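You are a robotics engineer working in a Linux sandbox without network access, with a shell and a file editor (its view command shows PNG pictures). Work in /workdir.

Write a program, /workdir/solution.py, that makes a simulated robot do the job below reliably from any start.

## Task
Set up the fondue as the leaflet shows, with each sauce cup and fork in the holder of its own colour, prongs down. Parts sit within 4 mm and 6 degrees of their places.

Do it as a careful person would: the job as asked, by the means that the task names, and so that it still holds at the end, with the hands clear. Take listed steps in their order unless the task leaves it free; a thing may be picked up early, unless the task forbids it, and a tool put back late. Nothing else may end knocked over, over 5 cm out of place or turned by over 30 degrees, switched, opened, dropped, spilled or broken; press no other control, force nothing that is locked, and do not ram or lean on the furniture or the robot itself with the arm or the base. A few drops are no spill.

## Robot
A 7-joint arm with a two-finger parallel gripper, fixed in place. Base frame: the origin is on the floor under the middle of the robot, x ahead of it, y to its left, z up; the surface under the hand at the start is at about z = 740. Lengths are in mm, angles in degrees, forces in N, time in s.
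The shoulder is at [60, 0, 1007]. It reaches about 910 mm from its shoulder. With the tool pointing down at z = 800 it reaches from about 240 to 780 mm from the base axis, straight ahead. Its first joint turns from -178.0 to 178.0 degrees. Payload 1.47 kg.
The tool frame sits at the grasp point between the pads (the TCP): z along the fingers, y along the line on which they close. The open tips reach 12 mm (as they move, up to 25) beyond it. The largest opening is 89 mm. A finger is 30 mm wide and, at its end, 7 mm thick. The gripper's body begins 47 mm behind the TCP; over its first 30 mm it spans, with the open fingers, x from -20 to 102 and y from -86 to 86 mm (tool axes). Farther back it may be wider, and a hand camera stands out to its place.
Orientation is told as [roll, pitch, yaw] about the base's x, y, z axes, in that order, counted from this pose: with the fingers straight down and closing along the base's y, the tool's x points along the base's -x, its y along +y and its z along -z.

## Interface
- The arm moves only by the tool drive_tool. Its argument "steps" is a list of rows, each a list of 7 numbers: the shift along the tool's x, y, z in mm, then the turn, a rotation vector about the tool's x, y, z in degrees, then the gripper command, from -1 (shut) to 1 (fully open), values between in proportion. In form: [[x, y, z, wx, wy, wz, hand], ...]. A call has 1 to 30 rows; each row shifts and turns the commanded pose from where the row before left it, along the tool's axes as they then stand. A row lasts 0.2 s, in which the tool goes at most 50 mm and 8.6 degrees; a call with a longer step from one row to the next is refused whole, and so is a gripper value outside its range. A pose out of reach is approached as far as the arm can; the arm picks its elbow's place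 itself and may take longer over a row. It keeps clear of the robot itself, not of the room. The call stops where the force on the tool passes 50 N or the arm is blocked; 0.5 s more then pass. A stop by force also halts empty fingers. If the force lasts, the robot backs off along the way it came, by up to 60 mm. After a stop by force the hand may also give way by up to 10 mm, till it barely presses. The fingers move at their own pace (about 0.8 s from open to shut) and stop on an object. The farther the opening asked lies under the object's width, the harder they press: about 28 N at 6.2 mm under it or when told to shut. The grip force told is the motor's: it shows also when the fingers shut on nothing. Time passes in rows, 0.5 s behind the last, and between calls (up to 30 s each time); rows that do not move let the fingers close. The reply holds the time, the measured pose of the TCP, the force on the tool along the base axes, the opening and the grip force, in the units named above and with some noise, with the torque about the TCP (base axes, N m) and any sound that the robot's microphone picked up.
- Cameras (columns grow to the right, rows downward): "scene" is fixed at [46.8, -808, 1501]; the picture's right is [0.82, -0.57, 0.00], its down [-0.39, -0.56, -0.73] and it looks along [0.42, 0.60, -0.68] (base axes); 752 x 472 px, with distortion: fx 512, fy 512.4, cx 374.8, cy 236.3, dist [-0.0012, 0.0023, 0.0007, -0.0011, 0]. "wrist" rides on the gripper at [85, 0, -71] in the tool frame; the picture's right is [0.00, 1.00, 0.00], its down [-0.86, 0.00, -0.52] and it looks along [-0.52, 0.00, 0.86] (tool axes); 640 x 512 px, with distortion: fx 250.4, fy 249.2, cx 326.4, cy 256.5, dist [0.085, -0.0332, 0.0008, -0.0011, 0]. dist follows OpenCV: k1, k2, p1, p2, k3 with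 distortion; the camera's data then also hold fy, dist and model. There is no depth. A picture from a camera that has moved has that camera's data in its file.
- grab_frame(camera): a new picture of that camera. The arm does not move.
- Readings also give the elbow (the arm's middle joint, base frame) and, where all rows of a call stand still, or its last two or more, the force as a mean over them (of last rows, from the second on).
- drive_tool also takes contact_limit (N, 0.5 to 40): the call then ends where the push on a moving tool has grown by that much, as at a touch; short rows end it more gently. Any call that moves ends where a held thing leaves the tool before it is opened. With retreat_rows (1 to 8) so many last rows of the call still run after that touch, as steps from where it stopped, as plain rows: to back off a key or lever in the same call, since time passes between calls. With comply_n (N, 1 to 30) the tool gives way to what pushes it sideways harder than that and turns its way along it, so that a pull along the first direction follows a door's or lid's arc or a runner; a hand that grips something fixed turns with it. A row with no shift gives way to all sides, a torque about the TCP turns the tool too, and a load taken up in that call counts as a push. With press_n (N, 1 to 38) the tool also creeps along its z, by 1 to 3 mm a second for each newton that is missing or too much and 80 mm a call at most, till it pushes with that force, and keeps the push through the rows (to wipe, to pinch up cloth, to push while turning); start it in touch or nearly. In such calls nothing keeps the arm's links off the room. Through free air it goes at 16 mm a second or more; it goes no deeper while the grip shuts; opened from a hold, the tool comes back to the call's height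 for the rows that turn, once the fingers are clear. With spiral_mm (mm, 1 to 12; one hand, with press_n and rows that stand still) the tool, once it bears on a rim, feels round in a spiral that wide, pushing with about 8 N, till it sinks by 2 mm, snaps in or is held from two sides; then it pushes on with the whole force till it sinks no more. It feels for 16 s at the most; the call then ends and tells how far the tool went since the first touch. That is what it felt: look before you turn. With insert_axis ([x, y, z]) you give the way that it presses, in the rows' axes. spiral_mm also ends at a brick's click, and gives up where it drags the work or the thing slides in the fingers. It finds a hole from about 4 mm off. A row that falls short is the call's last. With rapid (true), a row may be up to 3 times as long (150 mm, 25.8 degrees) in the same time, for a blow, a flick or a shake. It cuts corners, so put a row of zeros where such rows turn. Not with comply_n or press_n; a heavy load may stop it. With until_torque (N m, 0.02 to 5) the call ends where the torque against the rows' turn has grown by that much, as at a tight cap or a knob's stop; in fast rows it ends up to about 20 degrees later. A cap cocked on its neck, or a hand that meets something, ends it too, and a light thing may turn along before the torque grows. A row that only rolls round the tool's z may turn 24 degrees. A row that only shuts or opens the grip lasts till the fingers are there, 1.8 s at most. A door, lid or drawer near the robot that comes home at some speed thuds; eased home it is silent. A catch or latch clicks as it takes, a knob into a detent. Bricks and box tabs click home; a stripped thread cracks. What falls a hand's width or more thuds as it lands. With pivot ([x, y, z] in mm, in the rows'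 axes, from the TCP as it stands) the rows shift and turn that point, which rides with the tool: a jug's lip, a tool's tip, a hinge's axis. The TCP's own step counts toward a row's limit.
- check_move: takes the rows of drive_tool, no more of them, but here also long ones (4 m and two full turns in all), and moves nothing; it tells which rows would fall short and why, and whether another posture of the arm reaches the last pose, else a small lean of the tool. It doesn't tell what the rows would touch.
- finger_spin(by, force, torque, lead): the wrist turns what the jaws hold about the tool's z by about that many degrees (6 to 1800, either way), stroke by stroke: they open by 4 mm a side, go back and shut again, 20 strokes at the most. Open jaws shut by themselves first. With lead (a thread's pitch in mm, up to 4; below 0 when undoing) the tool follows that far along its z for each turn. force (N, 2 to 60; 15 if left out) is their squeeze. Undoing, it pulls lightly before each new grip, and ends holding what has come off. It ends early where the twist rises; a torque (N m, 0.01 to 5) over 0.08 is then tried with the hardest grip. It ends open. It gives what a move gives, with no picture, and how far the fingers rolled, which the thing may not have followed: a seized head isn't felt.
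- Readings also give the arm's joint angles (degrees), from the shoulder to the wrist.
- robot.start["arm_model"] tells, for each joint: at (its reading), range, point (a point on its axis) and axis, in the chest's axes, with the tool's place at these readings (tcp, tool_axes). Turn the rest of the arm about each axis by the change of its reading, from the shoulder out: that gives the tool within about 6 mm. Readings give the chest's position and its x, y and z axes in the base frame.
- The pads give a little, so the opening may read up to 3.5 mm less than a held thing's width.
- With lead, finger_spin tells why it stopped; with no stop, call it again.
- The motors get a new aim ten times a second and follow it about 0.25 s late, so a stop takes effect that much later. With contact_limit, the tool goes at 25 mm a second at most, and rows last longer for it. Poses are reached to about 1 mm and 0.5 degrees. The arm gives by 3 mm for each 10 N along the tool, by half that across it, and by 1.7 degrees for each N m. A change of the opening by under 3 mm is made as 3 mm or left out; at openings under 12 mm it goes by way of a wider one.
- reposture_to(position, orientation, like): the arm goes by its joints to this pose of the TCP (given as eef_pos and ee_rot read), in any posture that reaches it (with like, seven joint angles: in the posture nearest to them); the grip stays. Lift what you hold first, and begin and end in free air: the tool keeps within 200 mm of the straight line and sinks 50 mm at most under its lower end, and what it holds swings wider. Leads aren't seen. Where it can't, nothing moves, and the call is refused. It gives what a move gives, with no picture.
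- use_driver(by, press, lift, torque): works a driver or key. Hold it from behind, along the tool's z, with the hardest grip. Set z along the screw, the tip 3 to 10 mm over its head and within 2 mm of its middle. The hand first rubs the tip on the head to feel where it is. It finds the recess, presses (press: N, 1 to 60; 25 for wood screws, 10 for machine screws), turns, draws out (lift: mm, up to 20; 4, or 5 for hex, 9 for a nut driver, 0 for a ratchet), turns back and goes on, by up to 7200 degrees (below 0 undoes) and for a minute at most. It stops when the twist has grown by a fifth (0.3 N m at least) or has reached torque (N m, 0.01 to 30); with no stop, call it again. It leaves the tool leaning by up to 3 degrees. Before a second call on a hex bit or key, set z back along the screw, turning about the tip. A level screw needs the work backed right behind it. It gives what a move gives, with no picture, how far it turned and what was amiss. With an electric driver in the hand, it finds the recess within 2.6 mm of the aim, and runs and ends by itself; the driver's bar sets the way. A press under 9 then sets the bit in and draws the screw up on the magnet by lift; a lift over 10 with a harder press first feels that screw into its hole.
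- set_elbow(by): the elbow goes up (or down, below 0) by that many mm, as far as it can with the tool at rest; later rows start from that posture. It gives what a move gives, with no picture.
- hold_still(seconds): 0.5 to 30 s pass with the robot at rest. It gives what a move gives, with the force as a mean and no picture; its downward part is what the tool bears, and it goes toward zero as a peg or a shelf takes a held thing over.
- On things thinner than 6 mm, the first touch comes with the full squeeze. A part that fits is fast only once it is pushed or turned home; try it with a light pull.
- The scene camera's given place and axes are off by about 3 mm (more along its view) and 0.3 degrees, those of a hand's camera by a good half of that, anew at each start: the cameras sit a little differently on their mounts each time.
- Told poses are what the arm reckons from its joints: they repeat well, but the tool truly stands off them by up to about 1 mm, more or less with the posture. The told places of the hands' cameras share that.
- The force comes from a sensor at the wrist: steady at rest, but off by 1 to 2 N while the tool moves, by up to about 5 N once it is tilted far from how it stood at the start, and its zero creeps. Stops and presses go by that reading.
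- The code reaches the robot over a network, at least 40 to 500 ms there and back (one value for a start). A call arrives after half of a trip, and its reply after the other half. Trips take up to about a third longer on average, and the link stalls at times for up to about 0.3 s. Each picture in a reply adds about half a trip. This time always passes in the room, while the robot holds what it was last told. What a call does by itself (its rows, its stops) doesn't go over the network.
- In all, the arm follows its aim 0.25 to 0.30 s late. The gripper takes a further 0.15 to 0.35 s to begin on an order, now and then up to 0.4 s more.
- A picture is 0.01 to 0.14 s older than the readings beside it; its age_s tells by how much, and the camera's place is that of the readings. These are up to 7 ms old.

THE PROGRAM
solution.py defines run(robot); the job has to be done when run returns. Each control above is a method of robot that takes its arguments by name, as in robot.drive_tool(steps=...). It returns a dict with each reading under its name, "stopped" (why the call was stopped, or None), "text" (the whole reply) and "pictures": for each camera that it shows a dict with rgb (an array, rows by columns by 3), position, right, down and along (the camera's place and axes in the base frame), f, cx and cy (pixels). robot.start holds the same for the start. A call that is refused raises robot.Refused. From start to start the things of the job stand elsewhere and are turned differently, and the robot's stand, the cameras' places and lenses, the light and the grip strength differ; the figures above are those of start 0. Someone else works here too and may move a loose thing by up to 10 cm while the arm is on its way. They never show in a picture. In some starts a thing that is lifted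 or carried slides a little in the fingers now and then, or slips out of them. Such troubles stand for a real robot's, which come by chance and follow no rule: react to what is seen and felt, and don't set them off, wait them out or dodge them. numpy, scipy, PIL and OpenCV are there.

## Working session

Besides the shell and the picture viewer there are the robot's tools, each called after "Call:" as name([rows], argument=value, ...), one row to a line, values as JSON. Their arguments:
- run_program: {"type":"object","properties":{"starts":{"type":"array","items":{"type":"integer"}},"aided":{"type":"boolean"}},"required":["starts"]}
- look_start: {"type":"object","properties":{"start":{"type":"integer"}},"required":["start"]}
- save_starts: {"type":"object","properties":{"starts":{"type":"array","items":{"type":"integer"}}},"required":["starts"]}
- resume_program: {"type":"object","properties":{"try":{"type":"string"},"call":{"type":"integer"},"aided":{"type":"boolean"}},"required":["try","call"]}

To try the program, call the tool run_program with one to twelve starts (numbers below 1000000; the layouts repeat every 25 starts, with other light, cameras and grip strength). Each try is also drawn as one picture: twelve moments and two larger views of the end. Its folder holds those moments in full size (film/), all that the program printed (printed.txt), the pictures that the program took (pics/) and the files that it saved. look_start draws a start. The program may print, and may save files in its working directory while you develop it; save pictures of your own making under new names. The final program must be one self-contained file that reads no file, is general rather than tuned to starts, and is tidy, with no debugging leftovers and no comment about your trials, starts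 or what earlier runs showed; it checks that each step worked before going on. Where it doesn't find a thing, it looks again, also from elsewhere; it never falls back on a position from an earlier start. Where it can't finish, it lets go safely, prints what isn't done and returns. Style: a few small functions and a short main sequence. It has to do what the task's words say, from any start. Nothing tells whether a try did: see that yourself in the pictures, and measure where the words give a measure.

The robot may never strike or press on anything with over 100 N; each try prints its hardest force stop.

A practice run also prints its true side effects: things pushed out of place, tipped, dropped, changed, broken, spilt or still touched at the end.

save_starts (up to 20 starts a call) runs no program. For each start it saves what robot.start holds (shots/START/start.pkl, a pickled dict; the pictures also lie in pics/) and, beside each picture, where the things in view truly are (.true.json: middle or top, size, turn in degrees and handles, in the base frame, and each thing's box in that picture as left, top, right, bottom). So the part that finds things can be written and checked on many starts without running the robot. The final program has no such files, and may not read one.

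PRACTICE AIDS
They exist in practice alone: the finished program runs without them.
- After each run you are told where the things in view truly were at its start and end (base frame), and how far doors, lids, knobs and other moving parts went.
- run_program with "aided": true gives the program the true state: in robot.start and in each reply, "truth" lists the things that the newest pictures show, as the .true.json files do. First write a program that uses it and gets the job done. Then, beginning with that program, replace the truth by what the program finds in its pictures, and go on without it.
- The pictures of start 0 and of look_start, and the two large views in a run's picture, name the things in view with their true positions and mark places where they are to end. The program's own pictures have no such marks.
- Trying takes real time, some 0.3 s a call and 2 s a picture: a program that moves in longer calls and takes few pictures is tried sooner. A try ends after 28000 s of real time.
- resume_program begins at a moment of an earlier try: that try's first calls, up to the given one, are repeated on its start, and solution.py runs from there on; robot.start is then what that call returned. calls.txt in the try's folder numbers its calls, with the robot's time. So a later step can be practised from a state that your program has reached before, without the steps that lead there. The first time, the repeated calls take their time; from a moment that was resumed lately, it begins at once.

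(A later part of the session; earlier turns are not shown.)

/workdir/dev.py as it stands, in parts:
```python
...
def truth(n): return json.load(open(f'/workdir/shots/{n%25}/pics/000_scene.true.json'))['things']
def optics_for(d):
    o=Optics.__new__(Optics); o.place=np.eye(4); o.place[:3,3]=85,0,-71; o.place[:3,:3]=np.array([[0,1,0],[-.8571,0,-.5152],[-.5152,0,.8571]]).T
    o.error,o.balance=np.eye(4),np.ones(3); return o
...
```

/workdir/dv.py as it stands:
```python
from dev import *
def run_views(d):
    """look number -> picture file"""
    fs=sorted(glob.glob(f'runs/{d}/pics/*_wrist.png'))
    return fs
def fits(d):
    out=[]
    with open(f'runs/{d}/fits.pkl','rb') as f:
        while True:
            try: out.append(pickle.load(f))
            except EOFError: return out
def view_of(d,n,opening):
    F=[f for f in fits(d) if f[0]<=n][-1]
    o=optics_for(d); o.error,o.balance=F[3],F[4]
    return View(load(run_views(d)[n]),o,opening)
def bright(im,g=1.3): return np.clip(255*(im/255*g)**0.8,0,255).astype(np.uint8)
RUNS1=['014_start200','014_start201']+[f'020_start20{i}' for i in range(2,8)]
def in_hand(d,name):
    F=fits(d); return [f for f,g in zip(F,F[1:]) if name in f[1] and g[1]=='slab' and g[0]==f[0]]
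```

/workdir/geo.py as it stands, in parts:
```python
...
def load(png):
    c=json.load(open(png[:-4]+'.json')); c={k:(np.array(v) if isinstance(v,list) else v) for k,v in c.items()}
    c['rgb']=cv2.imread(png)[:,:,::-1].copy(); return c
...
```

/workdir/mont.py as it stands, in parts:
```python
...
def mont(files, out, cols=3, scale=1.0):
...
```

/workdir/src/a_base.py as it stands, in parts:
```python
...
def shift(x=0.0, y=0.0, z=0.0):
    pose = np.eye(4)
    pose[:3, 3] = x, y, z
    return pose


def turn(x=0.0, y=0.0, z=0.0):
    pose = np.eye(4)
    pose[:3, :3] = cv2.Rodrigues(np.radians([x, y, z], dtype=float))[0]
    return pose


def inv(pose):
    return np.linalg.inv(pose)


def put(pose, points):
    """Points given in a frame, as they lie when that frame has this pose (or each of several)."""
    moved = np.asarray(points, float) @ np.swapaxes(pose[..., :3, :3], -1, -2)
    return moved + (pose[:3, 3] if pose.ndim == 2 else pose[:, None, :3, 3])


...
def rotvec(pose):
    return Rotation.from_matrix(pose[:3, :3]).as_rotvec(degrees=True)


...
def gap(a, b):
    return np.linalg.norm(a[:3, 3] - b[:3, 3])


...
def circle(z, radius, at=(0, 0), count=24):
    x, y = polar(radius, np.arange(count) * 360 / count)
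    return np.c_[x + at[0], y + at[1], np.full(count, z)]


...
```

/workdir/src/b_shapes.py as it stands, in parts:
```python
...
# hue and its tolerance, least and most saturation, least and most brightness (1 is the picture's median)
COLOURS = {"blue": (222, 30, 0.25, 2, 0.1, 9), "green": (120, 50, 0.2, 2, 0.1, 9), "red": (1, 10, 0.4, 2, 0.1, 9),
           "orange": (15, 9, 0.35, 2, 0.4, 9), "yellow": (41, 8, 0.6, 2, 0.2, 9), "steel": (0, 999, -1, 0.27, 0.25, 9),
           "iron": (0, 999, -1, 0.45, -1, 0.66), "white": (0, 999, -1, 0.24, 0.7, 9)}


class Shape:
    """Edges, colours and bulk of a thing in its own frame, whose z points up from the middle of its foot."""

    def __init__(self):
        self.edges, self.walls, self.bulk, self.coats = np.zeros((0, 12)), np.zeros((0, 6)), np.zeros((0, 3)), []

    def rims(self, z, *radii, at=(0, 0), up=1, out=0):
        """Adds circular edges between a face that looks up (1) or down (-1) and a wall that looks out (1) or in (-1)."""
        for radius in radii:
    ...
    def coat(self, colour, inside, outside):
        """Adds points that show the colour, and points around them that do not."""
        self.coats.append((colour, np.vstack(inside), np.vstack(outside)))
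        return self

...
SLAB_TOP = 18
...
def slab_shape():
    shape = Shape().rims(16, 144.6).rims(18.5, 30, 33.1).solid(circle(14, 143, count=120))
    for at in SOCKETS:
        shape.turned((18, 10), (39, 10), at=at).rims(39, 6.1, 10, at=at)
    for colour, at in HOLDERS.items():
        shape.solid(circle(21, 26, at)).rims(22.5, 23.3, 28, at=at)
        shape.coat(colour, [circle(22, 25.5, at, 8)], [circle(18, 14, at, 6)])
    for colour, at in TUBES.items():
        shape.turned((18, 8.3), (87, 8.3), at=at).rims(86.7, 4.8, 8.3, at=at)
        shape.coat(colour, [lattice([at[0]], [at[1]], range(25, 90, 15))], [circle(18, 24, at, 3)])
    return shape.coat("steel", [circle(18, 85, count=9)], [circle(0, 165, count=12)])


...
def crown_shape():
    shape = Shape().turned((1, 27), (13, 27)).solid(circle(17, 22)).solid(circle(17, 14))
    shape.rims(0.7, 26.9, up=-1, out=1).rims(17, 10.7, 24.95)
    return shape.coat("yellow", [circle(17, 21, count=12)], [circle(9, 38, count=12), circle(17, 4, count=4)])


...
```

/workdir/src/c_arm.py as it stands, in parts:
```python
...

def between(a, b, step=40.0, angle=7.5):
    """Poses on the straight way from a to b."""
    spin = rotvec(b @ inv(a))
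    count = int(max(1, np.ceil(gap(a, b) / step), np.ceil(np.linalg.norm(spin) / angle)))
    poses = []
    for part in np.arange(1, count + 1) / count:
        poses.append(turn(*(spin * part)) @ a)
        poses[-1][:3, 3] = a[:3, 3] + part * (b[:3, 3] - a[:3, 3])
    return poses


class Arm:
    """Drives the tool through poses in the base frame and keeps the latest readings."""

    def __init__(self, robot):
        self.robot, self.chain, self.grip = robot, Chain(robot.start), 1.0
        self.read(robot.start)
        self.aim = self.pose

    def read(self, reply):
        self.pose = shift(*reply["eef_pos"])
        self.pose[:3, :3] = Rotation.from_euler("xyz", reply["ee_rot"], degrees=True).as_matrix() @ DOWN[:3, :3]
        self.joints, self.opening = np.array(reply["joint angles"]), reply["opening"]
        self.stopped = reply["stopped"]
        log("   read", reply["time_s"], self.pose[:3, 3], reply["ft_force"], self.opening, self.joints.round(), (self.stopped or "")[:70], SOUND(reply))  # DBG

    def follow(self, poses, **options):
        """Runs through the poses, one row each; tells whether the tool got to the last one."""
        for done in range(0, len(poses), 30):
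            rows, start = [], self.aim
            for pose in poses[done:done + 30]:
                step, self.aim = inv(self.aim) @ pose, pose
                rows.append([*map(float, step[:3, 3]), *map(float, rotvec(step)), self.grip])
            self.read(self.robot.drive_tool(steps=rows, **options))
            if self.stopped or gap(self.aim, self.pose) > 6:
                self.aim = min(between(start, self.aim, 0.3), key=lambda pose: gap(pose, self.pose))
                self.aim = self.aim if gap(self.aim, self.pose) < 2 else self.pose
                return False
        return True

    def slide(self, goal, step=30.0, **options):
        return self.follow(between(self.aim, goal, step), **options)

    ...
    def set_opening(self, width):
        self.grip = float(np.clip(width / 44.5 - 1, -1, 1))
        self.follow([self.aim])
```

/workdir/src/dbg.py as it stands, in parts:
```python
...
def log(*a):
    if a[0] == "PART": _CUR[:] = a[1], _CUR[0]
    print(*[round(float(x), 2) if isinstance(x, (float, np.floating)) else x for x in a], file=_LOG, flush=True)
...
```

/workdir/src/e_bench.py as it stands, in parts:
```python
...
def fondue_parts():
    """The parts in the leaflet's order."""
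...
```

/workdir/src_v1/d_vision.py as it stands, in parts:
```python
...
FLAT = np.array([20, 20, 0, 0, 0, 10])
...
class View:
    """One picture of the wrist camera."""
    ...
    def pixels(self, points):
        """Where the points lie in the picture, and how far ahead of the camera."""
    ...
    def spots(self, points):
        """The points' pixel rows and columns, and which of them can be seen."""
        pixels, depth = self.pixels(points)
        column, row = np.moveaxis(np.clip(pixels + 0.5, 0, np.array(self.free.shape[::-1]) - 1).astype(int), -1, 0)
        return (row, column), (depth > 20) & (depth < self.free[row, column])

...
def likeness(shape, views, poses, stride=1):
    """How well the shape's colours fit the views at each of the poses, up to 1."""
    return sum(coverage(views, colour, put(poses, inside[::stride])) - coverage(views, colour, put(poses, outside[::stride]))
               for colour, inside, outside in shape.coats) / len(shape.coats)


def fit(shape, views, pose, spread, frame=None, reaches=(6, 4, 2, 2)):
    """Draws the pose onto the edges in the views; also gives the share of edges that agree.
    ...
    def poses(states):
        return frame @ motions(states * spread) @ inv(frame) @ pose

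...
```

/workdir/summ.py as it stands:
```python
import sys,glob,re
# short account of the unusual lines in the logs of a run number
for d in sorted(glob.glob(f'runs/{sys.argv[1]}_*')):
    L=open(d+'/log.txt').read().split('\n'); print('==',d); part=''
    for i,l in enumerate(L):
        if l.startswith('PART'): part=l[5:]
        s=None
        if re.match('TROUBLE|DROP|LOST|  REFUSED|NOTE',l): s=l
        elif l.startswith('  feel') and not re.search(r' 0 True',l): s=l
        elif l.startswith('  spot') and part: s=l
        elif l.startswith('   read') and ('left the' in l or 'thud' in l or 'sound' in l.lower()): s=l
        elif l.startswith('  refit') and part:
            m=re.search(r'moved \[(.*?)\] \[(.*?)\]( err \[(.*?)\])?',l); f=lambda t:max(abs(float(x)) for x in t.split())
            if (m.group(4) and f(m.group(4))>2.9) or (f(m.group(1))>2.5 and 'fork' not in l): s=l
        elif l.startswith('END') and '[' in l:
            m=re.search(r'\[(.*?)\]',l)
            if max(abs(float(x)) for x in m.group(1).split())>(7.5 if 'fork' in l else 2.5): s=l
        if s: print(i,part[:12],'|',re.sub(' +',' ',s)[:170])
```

Call:
run_program(starts=[208,209], aided=true)

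```text
start 208: the program crashed; ended at 92 s after 33 calls; force stops 0; side effects: none; picture: runs/021_start208/film.png
truly, at the start (base frame, mm): soapstone fondue slab middle [478.0, -88.0, 784.0], turned -86.0 degrees; burner cup middle [679.0, 134.0, 749.0], turned -70.0 degrees; fuel tin middle [562.0, 163.0, 756.0], turned 117.0 degrees; burner crown middle [819.0, 163.0, 748.0], turned 167.0 degrees; iron leg middle [645.0, -323.0, 798.0], turned -97.0 degrees; iron leg middle [639.0, -373.0, 798.0], turned -97.0 degrees; iron leg middle [633.0, -422.0, 798.0], turned -97.0 degrees; pot ring middle [374.0, 329.0, 748.0], turned 34.0 degrees; fondue pot middle [401.0, 155.0, 777.0], turned -1.0 degrees; splash guard middle [580.0, 341.0, 756.0], turned -76.0 degrees; green sauce cup middle [348.0, -285.0, 758.0], turned -90.0 degrees; red sauce cup middle [319.0, -418.0, 758.0], turned -125.0 degrees; blue sauce cup middle [468.0, -594.0, 758.0], turned 61.0 degrees; yellow sauce cup middle [334.0, -581.0, 758.0], turned 21.0 degrees; blue fondue fork middle [426.0, -371.0, 762.0], turned -10.0 degrees; yellow fondue fork middle [467.0, -378.0, 762.0], turned -10.0 degrees
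truly, at the end (base frame, mm): soapstone fondue slab middle [478.0, -88.0, 784.0], turned -86.0 degrees; burner cup middle [679.0, 134.0, 749.0], turned -70.0 degrees; fuel tin middle [562.0, 163.0, 756.0], turned 117.0 degrees; iron leg middle [645.0, -323.0, 798.0], turned -97.0 degrees; iron leg middle [639.0, -373.0, 798.0], turned -97.0 degrees; iron leg middle [633.0, -422.0, 798.0], turned -97.0 degrees; pot ring middle [374.0, 329.0, 748.0], turned 34.0 degrees; fondue pot middle [401.0, 155.0, 777.0], turned -1.0 degrees; splash guard middle [580.0, 341.0, 756.0], turned -76.0 degrees; green sauce cup middle [348.0, -285.0, 758.0], turned -90.0 degrees; red sauce cup middle [319.0, -418.0, 758.0], turned -125.0 degrees; blue sauce cup middle [468.0, -594.0, 758.0], turned 61.0 degrees; yellow sauce cup middle [334.0, -581.0, 758.0], turned 21.0 degrees; blue fondue fork middle [426.0, -371.0, 762.0], turned -10.0 degrees; yellow fondue fork middle [467.0, -378.0, 762.0], turned -10.0 degrees; red fondue fork middle [508.0, -385.0, 762.0], turned -10.0 degrees
Traceback (most recent call last):
  File "solution.py", line 1110, in run
    survey(bench)
    ~~~~~~^^^^^^^
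  File "solution.py", line 969, in survey
    find(bench, part, slab.pose[:3, 3])
    ~~~~^^^^^^^^^^^^^^^^^^^^^^^^^^^^^^^
  File "solution.py", line 932, in find
    raise Trouble(f"the {thing.name} is nowhere to be seen")
<run_path>.Trouble: the burner crown is nowhere to be seen

start 209: the program ran to its end; ended at 610 s after 307 calls; force stops 0; side effects: none; picture: runs/021_start209/film.png
truly, at the start (base frame, mm): soapstone fondue slab middle [480.0, 0.0, 784.0], turned -90.0 degrees; burner cup middle [597.0, 206.0, 749.0], turned -77.0 degrees; fuel tin middle [699.0, 337.0, 756.0], turned -95.0 degrees; burner crown middle [576.0, 300.0, 748.0], turned 78.0 degrees; iron leg middle [662.0, -239.0, 798.0], turned -108.0 degrees; iron leg middle [646.0, -286.0, 798.0], turned -108.0 degrees; iron leg middle [631.0, -334.0, 798.0], turned -108.0 degrees; pot ring middle [401.0, 477.0, 748.0], turned -21.0 degrees; fondue pot middle [375.0, 256.0, 777.0], turned 3.0 degrees; splash guard middle [578.0, 429.0, 756.0], turned -103.0 degrees; green sauce cup middle [349.0, -222.0, 758.0], turned -98.0 degrees; red sauce cup middle [342.0, -321.0, 758.0], turned 155.0 degrees; blue sauce cup middle [443.0, -478.0, 758.0], turned -53.0 degrees; yellow sauce cup middle [326.0, -462.0, 758.0], turned -43.0 degrees; blue fondue fork middle [419.0, -304.0, 762.0], turned -5.0 degrees; yellow fondue fork middle [461.0, -307.0, 762.0], turned -5.0 degrees
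truly, at the end (base frame, mm): soapstone fondue slab middle [480.0, 0.0, 784.0], turned -90.0 degrees; burner cup middle [479.0, 1.0, 767.0], turned -112.0 degrees; burner crown middle [478.0, 1.0, 789.0], turned 63.0 degrees; iron leg middle [448.0, -57.0, 811.0], turned -85.0 degrees; iron leg middle [448.0, 55.0, 811.0], turned -14.0 degrees; pot ring middle [491.0, -1.0, 858.0], turned -89.0 degrees; fondue pot middle [480.0, -1.0, 897.0], turned -89.0 degrees; splash guard middle [480.0, 0.0, 945.0], turned -135.0 degrees; green sauce cup middle [558.0, -78.0, 776.0], turned -51.0 degrees; red sauce cup middle [401.0, 78.0, 776.0], turned -143.0 degrees; blue sauce cup middle [559.0, 79.0, 776.0], turned -7.0 degrees; yellow sauce cup middle [401.0, -78.0, 776.0], turned 5.0 degrees; blue fondue fork middle [600.0, 30.0, 868.0], turned -77.0 degrees; yellow fondue fork middle [457.0, -123.0, 868.0], turned 75.0 degrees; red fondue fork middle [455.0, 126.0, 868.0], turned -30.0 degrees; green fondue fork middle [541.0, -315.0, 762.0], turned 174.0 degrees
red fondue fork: the fingers met something beside the red fondue fork
green fondue fork: the fingers met something beside the green fondue fork
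green fondue fork: the fingers met something beside the green fondue fork
green fondue fork: the fingers met something beside the green fondue fork
green fondue fork: the fingers met something beside the green fondue fork
```

```bash
cd /workdir && python3 summ.py 021; grep -n "spot burner crown" runs/021_start208/log.txt; grep -n -A24 "PART red fondue" runs/021_start209/log.txt | cut -c1-190 | head -50
```

```text
== runs/021_start208
1  | NOTE unwind [ 79.9 -54.5 -44.6 126.6 -35.2 96.8 -134.8]
== runs/021_start209
1  | NOTE unwind [ 42.4 -9.1 -9. 112. -1.5 77. -146.1]
159 yellow sauce |  feel yellow sauce cup 1 True 2.87
163 yellow sauce |  feel yellow sauce cup 2 True 5.07
167 yellow sauce |  feel yellow sauce cup 3 True 4.67
174 yellow sauce |  feel yellow sauce cup 4 True 3.58
181 yellow sauce |  feel yellow sauce cup 5 True 5.58
185 yellow sauce |  feel yellow sauce cup 6 True 0.58
243 red sauce cu |  feel red sauce cup 1 True 3.39
247 red sauce cu |  feel red sauce cup 2 True 3.49
251 red sauce cu |  feel red sauce cup 3 True 4.79
258 red sauce cu |  feel red sauce cup 4 True 0.57
290 green sauce  |  feel green sauce cup 1 True 4.57
294 green sauce  |  feel green sauce cup 2 True 0.57
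481 blue fondue  |  feel blue fondue fork 1 True 0.95
525 red fondue f | TROUBLE the fingers met something beside the red fondue fork
550 red fondue f | NOTE moved yellow fondue fork [457.0, -126.0, 868.0] [457.0, -123.0, 868.0]
563 green fondue | TROUBLE the fingers met something beside the green fondue fork
574 green fondue | TROUBLE the fingers met something beside the green fondue fork
585 green fondue | TROUBLE the fingers met something beside the green fondue fork
596 green fondue | TROUBLE the fingers met something beside the green fondue fork
609 green fondue | END iron leg [ 0.8 -2.7 0.5] tilt 2 yaw -14
611 green fondue | END pot ring [ 0.8 -2.6 0.3] tilt 0 yaw -89
52:  spot burner crown 8 750 0.1 err [-478.2 -740.3    0.5] tilt 0.0/0
58:  spot burner crown 8 750 0.12 err [-478.2 -739.4    0.5] tilt 0.0/0
64:  spot burner crown 1 160 0.02 err [-153.8 -305.     0.5] tilt 0.0/0
69:  spot burner crown 2 160 0.01 err [-349.6 -404.4    0.5] tilt 0.0/0
74:  spot burner crown 3 160 0.01 err [-416.9 -333.8    0.5] tilt 0.0/0
91:  spot burner crown 7 900 0.0 err [-484.5 -740.3    0.5] tilt 0.0/0
515:PART red fondue fork
516-  plan red fondue fork 4.05
517-   read 524.5 [ 446.1 -138.4 1020.1] [-0.7, 0.2, -0.4] 33.5 [  -9.    5.  -46.  126.   65.  100. -136.]  
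518-  predict [-50.  39.   7.  93.   8.  58.  46.]
519-  route 36 top 1022.4 [ 497.4 -363.1  817.4] [615.9 -36.1 121.1   0.  -15. ]
520-   read 531.6 [ 484.1 -342.3  872.6] [-0.3, 0.3, 0.1] 33.5 [-48.  23.   8. 102.   1.  60.  40.]  
521-   read 533.5 [ 495.3 -363.3  820.1] [-0.6, -0.5, 0.1] 33.5 [-51.  35.   8.  93.   8.  62.  47.]  
522-  look 61
523-  refit red fondue fork 0.29 moved [-1.7 -1.   0.2] [-0.  -0.  -0.5] 
524-   read 534.8 [ 492.5 -364.4  819.9] [-0.4, 0.2, 0.2] 33.5 [-51.  35.   8.  93.   8.  62.  47.]  
525-   read 537.1 [ 493.2 -364.5  781.8] [-0.1, -0.1, -0.2] 33.5 [-50.  38.   8.  94.   8.  57.  47.]  
526-TROUBLE the fingers met something beside the red fondue fork
527:PART red fondue fork
528-  plan red fondue fork 3.05
529-   read 538.2 [ 493.2 -364.5  782.1] [-0.2, 0.2, 0.3] 33.5 [-50.  38.   8.  94.   8.  57.  47.]  
530-  predict [-50.  39.   8.  93.   8.  58.  47.]
531-  route 10 top 870.0 [ 494.3 -364.   815.4] [613.9 -36.4 120.9   0.  -15. ]
532-   read 540.9 [ 492.7 -364.4  818.5] [-0.3, -0.1, 0.3] 33.5 [-50.  35.   6.  93.   9.  62.  47.]  
533-  look 62
534-  refit red fondue fork 0.27 moved [-0.1  0.   0.1] [ 0.  -0.  -0.1] 
535-   read 542.2 [ 492.4 -364.   818.2] [-0.5, 0.1, 0.0] 33.5 [-50.  35.   7.  93.   9.  62.  47.]  
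536-   read 544.5 [ 492.4 -364.8  781. ] [-0.4, 0.2, 0.2] 33.5 [-51.  38.   8.  94.   8.  57.  47.]  
537-   read 546.0 [ 492.5 -364.9  781.3] [-0.1, -0.1, 0.6] 11.7 [-51.  38.   8.  94.   8.  57.  47.]  
538-  predict [ 30.   6.  24. 142. -76.  84. 148.]
539-  route 44 top 1077.28 [ 443.4  138.  1009.6] [464.4  17.3 117.9  -0.   75.4]
540-   read 553.1 [ 635.3   16.3 1076.9] [-0.7, 0.6, -0.4] 11.7 [ 12.   9.   6. 100. -51.  70.  97.]  
541-   read 556.6 [ 441.7  138.5 1009.4] [-0.9, 0.5, -0.3] 11.7 [ 30.  -7.  24. 141. -71.  84. 134.]  
542-  look 63
543-  refit red fondue fork 0.29 moved [-1.2 -1.2  0.9] [-0.1  0.1 -0. ] 
544-  refit slab 0.08 moved [-1.   0.4 -0.1] [ 0.   0.  -0.2] err [-1.4  1.9 -0.1] tilt 0.0/0
545-   read 558.1 [ 442.6  139.2 1008.8] [-0.9, 0.7, -0.3] 11.7 [ 30.  -7.  24. 140. -71.  84. 134.]  
546-   read 565.0 [444.  138.9 922.7] [-0.8, 0.4, 0.4] 11.7 [ 30.   6.  24. 142. -76.  84. 148.] stopped in row 30: the force on the tool changed by as much as was ask 
547-  feel red fondue fork 0 True 1.03
548-   read 566.4 [444.  138.9 922.7] [-0.8, 0.5, -0.2] 29.6 [ 30.   6.  24. 142. -76.  84. 148.]  
549-   read 568.0 [ 443.6  139.3 1019.5] [-0.6, 0.2, -0.4] 29.6 [ 30.  -9.  24. 140. -71.  84. 132.]  
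550-  look 64
551-NOTE moved yellow fondue fork [457.0, -126.0, 868.0] [457.0, -123.0, 868.0]
```

```bash
cd /workdir && python3 - <<'EOF'
import re
L=open('runs/021_start209/log.txt').read().split('\n')
out=[]
for i,l in enumerate(L):
    if l.startswith('PART'): out.append('\n'+l[5:14])
    if l.startswith('  feel'):
        m=re.findall(r'\[(.*?)\]',L[i-1]); out.append(' '.join(m[-1].split()).replace('.',''))
print(' '.join(out))
EOF
```

```text
burner cu -2 6 1 155 -5 -1 4 
fuel tin -7 2 7 156 -1 2 0 
burner cr -9 6 9 139 -1 34 -15 
yellow sa -11 -5 -1 154 0 30 2 -11 -4 -1 154 0 30 2 -11 -5 -1 154 0 30 2 -11 -4 -1 154 0 30 2 -11 -5 -2 156 1 27 0 -11 -6 -2 156 1 27 1 -11 -4 -2 156 1 26 0 
blue sauc 6 20 3 120 -2 39 25 
red sauce 7 -4 6 154 1 30 -1 7 -4 6 154 1 30 -1 7 -4 6 154 1 30 -0 7 -4 6 154 1 30 -0 7 -4 6 154 1 29 -0 
green sau -6 20 -2 120 1 39 -25 -6 20 -2 120 1 39 -24 -7 20 -2 121 1 38 -24 
iron leg 0 12 0 123 -0 45 1 
iron leg 8 -4 0 144 -0 40 9 
iron leg -1 -4 -7 144 -1 40 -7 
pot ring 3 3 3 130 -1 47 38 
fondue po -10 -19 6 143 3 54 58 
splash gu -13 -10 13 127 2 63 -1 
blue fond 46 40 -22 83 -51 100 124 44 46 -21 84 -49 95 130 
yellow fo -12 20 -44 128 70 102 -151 
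red fondu 
red fondu 30 6 24 142 -76 84 148 
green fon 
green fon 
green fon 
green fon
```

```bash
cd /workdir && python3 - <<'EOF'
from dv import *
print([ (t['name'],t['centre']) for t in truth(8) if 'crown' in t['name'] or 'slab' in t['name']])
print(sorted(round(np.hypot(*t['centre'][:2])) for n in range(25) for t in truth(n))[-12:])
fs=run_views('021_start208')
ims=[]
for f in fs[1:9]:
    v=View(load(f),optics_for(0),89); im=bright(v.lens['rgb'][:,:,::-1]).copy()
    q=v.pixels(np.array([819,163,748.]))[0]; cv2.circle(im,q.astype(int).tolist(),22,(0,255,0),1); ims.append(cv2.resize(im,(480,384)))
cv2.imwrite('v/a.png',np.vstack([np.hstack(ims[:3]),np.hstack(ims[3:6])]))
EOF
sed -n 1,50p runs/021_start208/log.txt | grep -v "read\|predict" | cut -c1-150
```

```text
[('soapstone fondue slab', [478.0, -88.0, 784.0]), ('burner crown', [819.0, 163.0, 748.0])]
[821, 822, 824, 835, 835, 835, 836, 837, 840, 840, 842, 879]
NOTE unwind [  79.9  -54.5  -44.6  126.6  -35.2   96.8 -134.8]
  route 13 top 1130.0 [ 466.1 -182.7 1047.4] [500.6 -21.4 180.    0.   18. ]
  look 1
  spot slab 1 500 0.38 err [-0.5  1.8 -0. ] tilt 0.0/0
  route 18 top 1047.41 [ 479.4  174.7 1020.6] [510.2  20.   93.5   0.   15. ]
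  look 2
  route 19 top 1020.65 [ 478.1  222.5 1020.6] [527.3  25.  178.6   0.   15. ]
  look 3
  route 26 top 1020.65 [ 495.5 -406.  1020.6] [640.6 -39.3 292.9   0.   15. ]
  look 4
  route 17 top 1020.65 [ 505.4 -424.  1020.6] [659.7 -40.  213.6  -0.   15. ]
  look 5
  spot leaflet 5 600 0.58 
  route 24 top 1020.65 [487.2 -79.8 920.6] [493.6  -9.3 282.9   0.   15. ]
  look 6
  route 19 top 920.65 [483.4 -85.9 920.6] [490.9 -10.1 193.6   0.   15. ]
  look 7
  route 19 top 920.65 [487.9 -91.4 920.6] [496.4 -10.6 104.2   0.   15. ]
  look 8
SLAB 0.73 err [-0.2  0.8 -0. ] tilt 0.0/0 [ 0.3 -0.8 -2.6] [-0.1  0.1 -0. ]
  spot fondue pot 8 750 0.45 err [ 0.7 -0.8  0. ] tilt 0.0/0
  spot splash guard 8 750 0.55 err [ 0.2  0.2 -0. ] tilt 0.0/0
  spot pot ring 8 750 0.55 err [ 1.  -0.4  0. ] tilt 0.0/0
  spot fuel tin 8 750 0.46 err [ 0.7 -0.3  0.2] tilt 0.0/0
  spot blue fondue fork 8 750 0.64 err [-0.   0.2  0. ] tilt 90.0/90
  spot yellow fondue fork 8 750 0.57 err [ 0.2 -0.2  0. ] tilt 90.0/90
  spot red fondue fork 8 750 0.58 
  spot green fondue fork 8 750 0.59 
  spot yellow sauce cup 8 750 0.4 err [-0.1 -1.  -0. ] tilt 0.0/0
  spot blue sauce cup 8 750 0.49 err [ 1.  -1.4  0. ] tilt 0.0/0
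  spot red sauce cup 8 750 0.41 err [ 0.4 -0.4  0. ] tilt 0.0/0
```

View /workdir/v/a.png

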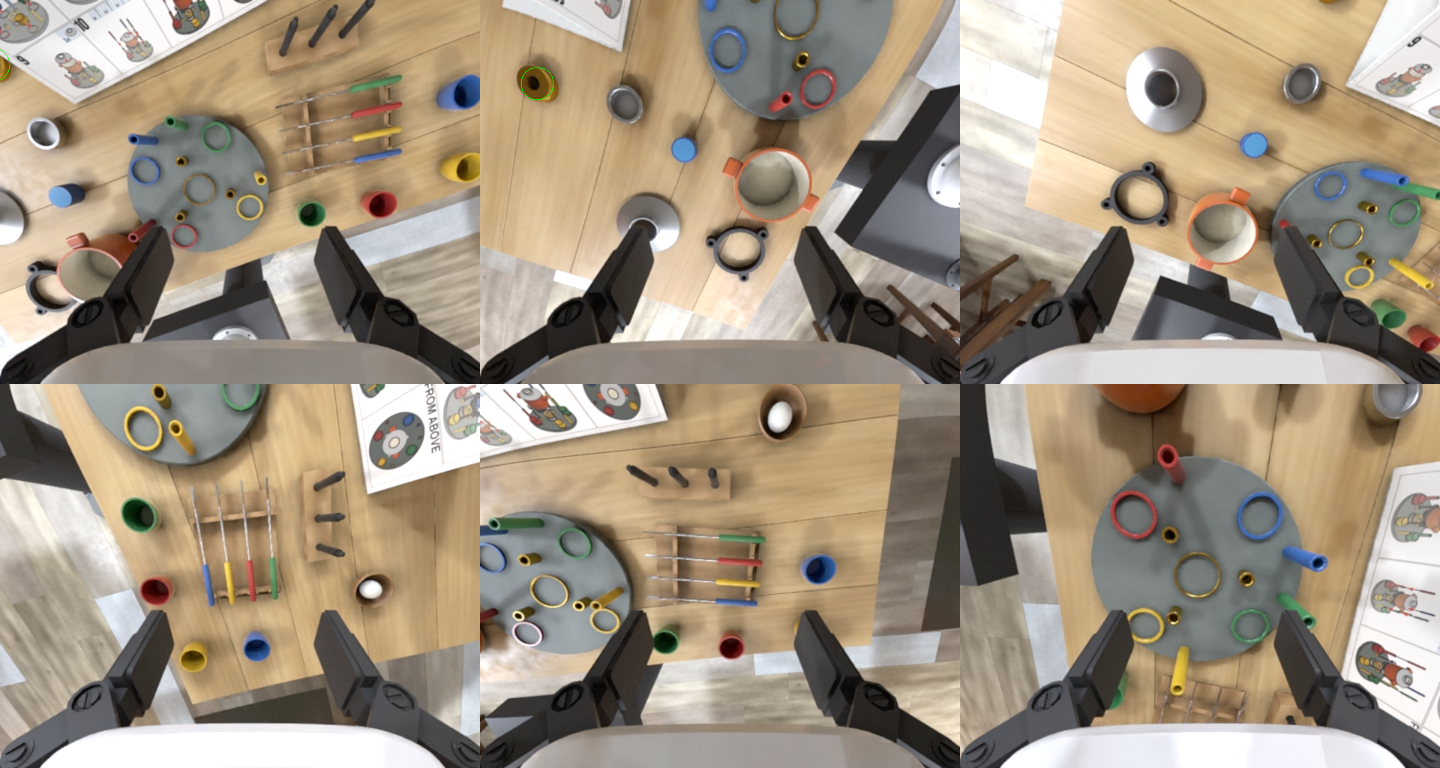

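```bash
cd /workdir && cat t1.py; python3 - <<'EOF'
from dv import *
fs=run_views('021_start208')
o=optics_for(0)
V=[View(load(f),o,89) for f in fs[1:9]]
S=shift(478,-88,740)@turn(z=4)
stone=np.median(V[0].image[V[0].spots(put(S,circle(SLAB_TOP,88,count=60)))[0]],0); o.balance=stone.mean()/stone; print(stone)
P=shift(819,163,740); s=crown_shape()
for v in V:
    sp,seen=v.spots(put(P,s.coats[0][1]))
    if seen.any():
        hsv=cv2.cvtColor((v.image*o.balance).astype(np.float32),cv2.COLOR_RGB2HSV)
        print(hsv[sp][seen].round(2).T, likeness(s,[v],P), fit(s,[v],P,FLAT)[1])
print(likeness(s,V,P))
EOF
```

```text
from dev import *
LYING=shift(z=762)@turn(y=-90)
def job(d):
    n=int(d.split('start')[1]); T=truth(n); o=optics_for(d); out=[]
    V=[View(load(f),o,88.8) for f in sorted(glob.glob(d+'/pics/*wrist.png'))[1:]]
    t0=time.time(); slab=slab_shape(); S,q=search(slab,V[:1],shift(z=740),V[0].told[:2,3],400,[])
    g=np.median(V[0].image[V[0].spots(put(S,circle(18,88,count=60)))[0]],0); o.balance=g.mean()/g; V[0].maps={}
    S,a=fit(slab,[V[0],*V[3:6]],S,(*FLAT,1.5,1.5,2.5,.2,.2,.2),reaches=(6,4,3,2,2,1.5))
    out.append(f'{n} slab {q:.2f} {a:.2f} {S[:2,3]-T[0]["centre"][:2]} {bearing(S[:3,0])-T[0]["yaw"]-90:.1f} ')
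    hid=put(S,slab.bulk); items=[(slab,S)]; line=''; taken=[]
    up=shift(z=740)
    for name,shape,rest in [('leaflet',leaflet_shape(),up),('fondue pot',pot_shape(),up),('guard',guard_shape(),up),('ring',ring_shape(),up),('burner cup',burner_shape(),up),('tin',tin_shape(),up),('crown',crown_shape(),up)]+[(c+' sauce',cup_shape(c),up) for c in HOLDERS]+[(c+' fondue',fork_shape(c),LYING) for c in HOLDERS]+[('leg',leg_shape(),shift(z=746))]*3+[('bowl',bowl_shape(),up)]:
        for v in V: v.hide(hid,-6)
        P,q=search(shape,V,rest,S[:2,3],750,taken); items.append((shape,P)); taken.append(put(P,shape.middle()))
        c=put(P,shape.middle())
        e=[abs(np.hypot(*(c[:2]-t['centre'][:2]))-10.5*(name=='ring')) for t in T if name in t['name']]
        q2=search(shape,V,rest,S[:2,3],750,taken)[1] if len(sys.argv)>1 else 0
        line+=f' {name[:3]} {q:.2f}'+f'/{q2:.2f}'*int(q2>0)+(f' e{min(e):.0f};' if e and min(e)>2.5 else ';')
        if name in('leaflet','bowl'): L=inv(S)@P; line+=f'[{L[0,3]:.0f},{L[1,3]:.0f},{bearing(L[:3,0]):.0f}]'
        hid=np.r_[hid,put(P,shape.bulk)]
    out.append(line+f' t={time.time()-t0:.0f}')
    for v in V: v.free=v.hand
    mont([overlay(V[i],items,sc=1.5,mask=True) for i in (0,2,6,7)],f'v/s{n}.png',2)
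    return ''.join(out)
if __name__=='__main__':
    from multiprocessing import Pool
    cv2.setNumThreads(0)
    for r in Pool(2).imap(job,sorted(glob.glob('runs/008_start*'))[:int(os.environ.get('N',12))]): print(r,flush=True)
[78.57 82.51 79.38]
[[32.41 32.92 33.15 33.72 34.18 34.16 33.85 34.61 34.89 32.51 33.4  33.11]
 [ 0.93  0.92  0.9   0.9   0.89  0.89  0.89  0.9   0.95  0.92  0.91  0.91]
 [63.05 63.84 63.68 64.68 65.87 66.43 66.88 65.66 63.91 63.77 62.76 62.77]] 0.4411163819687707 0.7196046165950499
[[32.24 30.57 31.44 30.74 31.69 32.71 33.31 32.53 33.38 32.68 32.36 31.8 ]
 [ 0.73  0.6   0.72  0.66  0.76  0.76  0.78  0.8   0.79  0.8   0.81  0.79]
 [77.69 95.67 80.62 85.74 76.86 80.63 78.81 75.01 77.93 77.08 74.2  72.55]] 0.15494086172269736 0.7116238818536639
0.3722001897423181
```

```bash
cd /workdir && cat > t8.py <<'EOF'
from dv import *
np.set_printoptions(precision=2)
def stats(d):
    n=int(d.split('start')[1]); T=truth(n); o=optics_for(d)
    V=[View(load(f),o,88.8) for f in sorted(glob.glob(d+'/pics/*wrist.png'))[1:9]]
    S=shift(*T[0]['centre'][:2],740)@turn(z=T[0]['yaw']+90)
    g=np.median(V[0].image[V[0].spots(put(S,circle(18,88,count=60)))[0]],0); o.balance=g.mean()/g
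    t=[t for t in T if 'crown' in t['name']][0]; P=shift(*t['centre'][:2],740); I=[];O=[]
    for v in V:
        hsv=cv2.cvtColor((v.image*o.balance).astype(np.float32),cv2.COLOR_RGB2HSV); hsv[...,2]/=np.median(hsv[...,2])
        sp,seen=v.spots(put(P,circle(17,19,count=12))); I.append(hsv[sp][seen])
        sp,seen=v.spots(put(P,circle(0,45,count=24))); O.append(hsv[sp][seen])
    I,O=np.vstack(I),np.vstack(O)
    print(n,'in',np.percentile(I,[10,50,90],axis=0).T.ravel(),'out',np.percentile(O,[10,50,90],axis=0).T.ravel())
for d in sorted(glob.glob('runs/008_*')+glob.glob('runs/014_*')+glob.glob('runs/02[01]_*')): stats(d)
EOF
python3 t8.py | sed 's/  */ /g'
```

```text
101 in [37.86 39.47 43.9 0.56 0.78 0.86 0.6 0.7 2.44] out [24.95 30.07 32.01 0.27 0.41 0.49 0.8 1.01 1.32]
103 in [35.46 36.74 37.46 0.64 0.78 0.84 0.61 0.97 1.79] out [20.46 25.58 27.78 0.28 0.39 0.46 0.93 1.13 1.47]
105 in [37.48 39.67 41.43 0.62 0.67 0.84 0.74 1.34 1.82] out [21.94 27.39 30.48 0.26 0.37 0.44 0.87 1.11 1.37]
106 in [36.86 38.05 39.35 0.62 0.75 0.82 0.65 0.99 2.02] out [23.73 27.94 30.56 0.3 0.39 0.43 0.88 1.14 1.51]
110 in [38.84 39.97 40.99 0.7 0.79 0.86 0.55 0.84 1.37] out [27.68 31.47 32.93 0.25 0.37 0.44 0.86 1.18 1.43]
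111 in [35.61 37.49 54.41 0.31 0.69 0.82 0.62 1.08 2.17] out [18.36 26.45 28.62 0.23 0.38 0.43 0.97 1.25 1.58]
114 in [37. 41.07 64.51 0.34 0.65 0.89 0.57 1.96 2.42] out [25.82 29.13 31.57 0.26 0.36 0.46 0.92 1.24 1.62]
117 in [38.81 39.36 40.39 0.78 0.81 0.84 0.59 0.65 0.87] out [30.16 31.45 32.51 0.4 0.44 0.47 0.87 1.04 1.22]
118 in [36.29 37.65 42.25 0.52 0.77 0.83 0.64 0.83 2.53] out [23.1 27.86 29.67 0.27 0.4 0.44 0.89 1.1 1.44]
119 in [37.41 38.22 59.45 0.45 0.76 0.83 0.6 1. 2.56] out [23.69 28.07 30.61 0.3 0.4 0.46 0.91 1.26 1.7 ]
121 in [37.59 38.69 46.13 0.46 0.72 0.87 0.54 1.11 2.71] out [24.23 29.12 31.03 0.26 0.37 0.45 0.9 1.21 1.53]
123 in [37.42 38.47 39.45 0.8 0.83 0.88 0.64 0.77 0.84] out [28.13 29.55 31.28 0.39 0.46 0.51 0.8 1.05 1.28]
200 in [35.78 36.98 39.34 0.62 0.83 0.87 0.65 0.74 2.26] out [20.11 27.62 28.94 0.27 0.4 0.46 0.87 1.06 1.27]
201 in [35.78 37.68 42.16 0.6 0.84 0.87 0.66 0.72 1.95] out [21.06 28.4 29.97 0.27 0.41 0.49 0.85 1.02 1.22]
202 in [36.83 39.32 40.99 0.51 0.69 0.84 0.72 1.12 1.63] out [26.07 30.02 31.62 0.26 0.37 0.43 0.86 1.07 1.28]
203 in [37.43 39.37 40.86 0.62 0.66 0.81 0.81 1.39 1.81] out [24.28 28. 30.17 0.25 0.36 0.44 0.93 1.2 1.47]
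204 in [37.3 37.85 38.62 0.83 0.84 0.86 0.63 0.66 0.71] out [28.5 29.61 30.45 0.39 0.42 0.44 0.85 1.08 1.18]
205 in [37.62 38.63 40.51 0.62 0.69 0.79 0.83 1.19 1.84] out [23.71 28.31 30. 0.27 0.37 0.43 0.87 1.16 1.35]
206 in [34.19 35.21 36.95 0.67 0.81 0.86 0.51 0.72 1.45] out [23.5 26.45 28.76 0.32 0.4 0.43 0.79 1.05 1.32]
207 in [36.74 37.32 38.04 0.69 0.75 0.81 0.59 0.88 1.24] out [26.65 28.28 29.1 0.36 0.42 0.47 0.88 1.12 1.29]
208 in [32.08 32.99 33.93 0.78 0.85 0.92 0.52 0.6 0.69] out [ 28.83 30.26 318.13 0.06 0.42 0.45 0.92 1.16 1.4 ]
209 in [37.62 39.97 41.83 0.62 0.8 0.87 0.53 0.8 2.42] out [24.12 28.77 31.15 0.24 0.38 0.45 0.92 1.21 1.58]
```

```bash
cd /workdir && python3 - <<'EOF'
p='/workdir/src/c_arm.py'; s=open(p).read()
a=s.index('def between'); b=s.index('class Arm')
s=s[:a]+'''def blend(a, b, share):
    pose = turn(*(share * rotvec(b @ inv(a)))) @ a
    pose[:3, 3] = a[:3, 3] + share * (b[:3, 3] - a[:3, 3])
    return pose


def between(a, b, step=40.0, angle=7.5):
    """Poses on the straight way from a to b."""
    count = int(np.ceil(max(1, gap(a, b) / step, np.linalg.norm(rotvec(b @ inv(a))) / angle)))
    return [blend(a, b, (index + 1) / count) for index in range(count)]


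'''+s[b:]
a=s.index('    def follow'); b=s.index('    def slide')
s=s[:a]+'''    def follow(self, poses, **options):
        """Runs through the poses, one row each; tells whether the tool got to the last one."""
        for done in range(0, len(poses), 30):
            rows = []
            for pose in poses[done:done + 30]:
                step, self.aim = inv(self.aim) @ pose, pose
                rows.append([*map(float, step[:3, 3]), *map(float, rotvec(step)), self.grip])
            self.read(self.robot.drive_tool(steps=rows, **options))
            log("   off", len(rows), (self.pose - self.aim)[:3, 3], rotvec(self.pose @ inv(self.aim)))  # DBG
            if self.stopped or gap(self.aim, self.pose) > 6:
                self.aim = self.pose
                return False
        self.aim = blend(self.aim, self.pose, 0.6)
        return True

'''+s[b:]
s=s.replace('''        self.follow([self.aim])
''','''        self.read(self.robot.drive_tool(steps=[[0, 0, 0, 0, 0, 0, self.grip]]))
''')
open(p,'w').write(s)
p='/workdir/src/b_shapes.py'; s=open(p).read()
a=s.index('COLOURS = '); b=s.index('class Shape')
s=s[:a]+'''COLOURS = {"blue": (222, 30, 0.25, 2, 0.1, 9), "green": (120, 50, 0.2, 2, 0.1, 9), "red": (1, 10, 0.4, 2, 0.1, 9),
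           "orange": (15, 9, 0.35, 2, 0.4, 9), "yellow": (42, 10, 0.6, 2, 0.2, 9), "brass": (39, 13, 0.58, 2, 0.2, 9),
           "stone": (0, 999, -1, 0.27, 0.25, 9), "steel": (0, 999, -1, 0.27, 0.25, 9), "iron": (0, 999, -1, 0.45, -1, 0.66),
           "white": (0, 999, -1, 0.24, 0.7, 9)}


'''+s[b:]
s=s.replace('return shape.coat("steel", [circle(18, 85','return shape.coat("stone", [circle(18, 85').replace('shape.coat("yellow", [circle(17, 21','shape.coat("brass", [circle(17, 21')
open(p,'w').write(s)
EOF
cat > t9.py <<'EOF'
from dv import *
np.set_printoptions(precision=2)
def tint(im): return ((im[...,0]+im[...,2])/2-im[...,1])/(im[...,1]+5)
P={p.name:p for p in fondue_parts()}
ims=[]
for d in RUNS1+['021_start209']:
    F=fits(d); n=int(d.split('start')[1]); T=truth(n); S=shift(*T[0]['centre'][:2],740)@turn(z=T[0]['yaw']+90)
    o=optics_for(d); V=[View(load(f),o,88.8) for f in run_views(d)[6:9]]
    pts=np.r_[circle(18,88,count=60),circle(18,46,count=30),circle(18,14,count=10)]
    g=np.median(np.vstack([v.image[v.spots(put(S,pts))[0]] for v in V]),0); bal=g.mean()/g
    out=f'{n} bal {bal} old {F[0][4]}'
    for name,op in (('burner cup',75),('iron leg',30)):
        f=[f for f in F if f[1]==name][2]
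        v=view_of(d,f[0],op); t=cv2.GaussianBlur(tint(v.image*bal).astype(np.float32),(0,0),1.5)
        c,I,O=P[name].shape.coats[0]
        for X in (I,O):
            sp,seen=v.spots(put(f[2],X)); out+=f' {np.percentile(100*t[sp][seen],[20,50,80]).round(1)}'
        if len(ims)<8 and n%2: ims+= [cv2.resize(bright(v.lens['rgb'][:,:,::-1]),(400,320))[:260],cv2.resize(cv2.cvtColor(np.clip(t*2500+60,0,255).astype(np.uint8),cv2.COLOR_GRAY2BGR),(400,320))[:260]]
    print(out)
mont(ims,'v/a.png',4)
EOF
python3 t9.py | sed 's/  */ /g'
```

```text
200 bal [1.02 0.99 0.99] old [1.02 0.99 0.99] [3.9 4.7 5.3] [0.8 1.3 1.6] [3. 4.4 5.5] [-11. -0.5 0.5]
201 bal [0.97 0.98 1.05] old [0.96 0.98 1.06] [3.2 4.1 4.7] [-0.2 0.4 0.6] [1.2 2.2 2.6] [-10.2 -2.9 -0. ]
202 bal [0.99 0.98 1.02] old [0.99 0.99 1.02] [4.4 4.6 5.2] [0.6 1.5 1.9] [3.1 4.6 5.7] [-3.9 3.2 4.8]
203 bal [0.99 0.99 1.02] old [1. 0.99 1.01] [2.9 4.1 4.6] [-0.7 0.5 0.7] [0.3 2.5 3.3] [-12.9 -2.3 -0.2]
204 bal [0.98 0.98 1.04] old [0.97 0.99 1.04] [3.6 4.4 5. ] [-0.1 0.4 1. ] [3.5 4.4 4.8] [-2.1 -0.4 0.2]
205 bal [1.03 1. 0.98] old [1.03 0.99 0.98] [3.3 3.9 4.2] [-0.4 0. 0.4] [2. 2.5 4. ] [-11.4 -1.9 -0.5]
206 bal [1.02 0.99 0.99] old [1.03 0.97 1. ] [6.2 6.6 6.8] [-0.6 2.2 3.9] [2.3 2.9 4. ] [-11. -1.5 0.4]
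207 bal [1.09 0.97 0.95] old [1.06 0.97 0.98] [4.7 5.1 5.4] [0.5 1. 1.6] [1.2 2.6 3.8] [-2.8 0.5 1.2]
209 bal [1. 0.97 1.03] old [1. 0.97 1.03] [3.4 4. 5. ] [-1.4 -0.3 0.1] [-1.3 1.7 2.5] [-12.3 -2.6 0.9]
```

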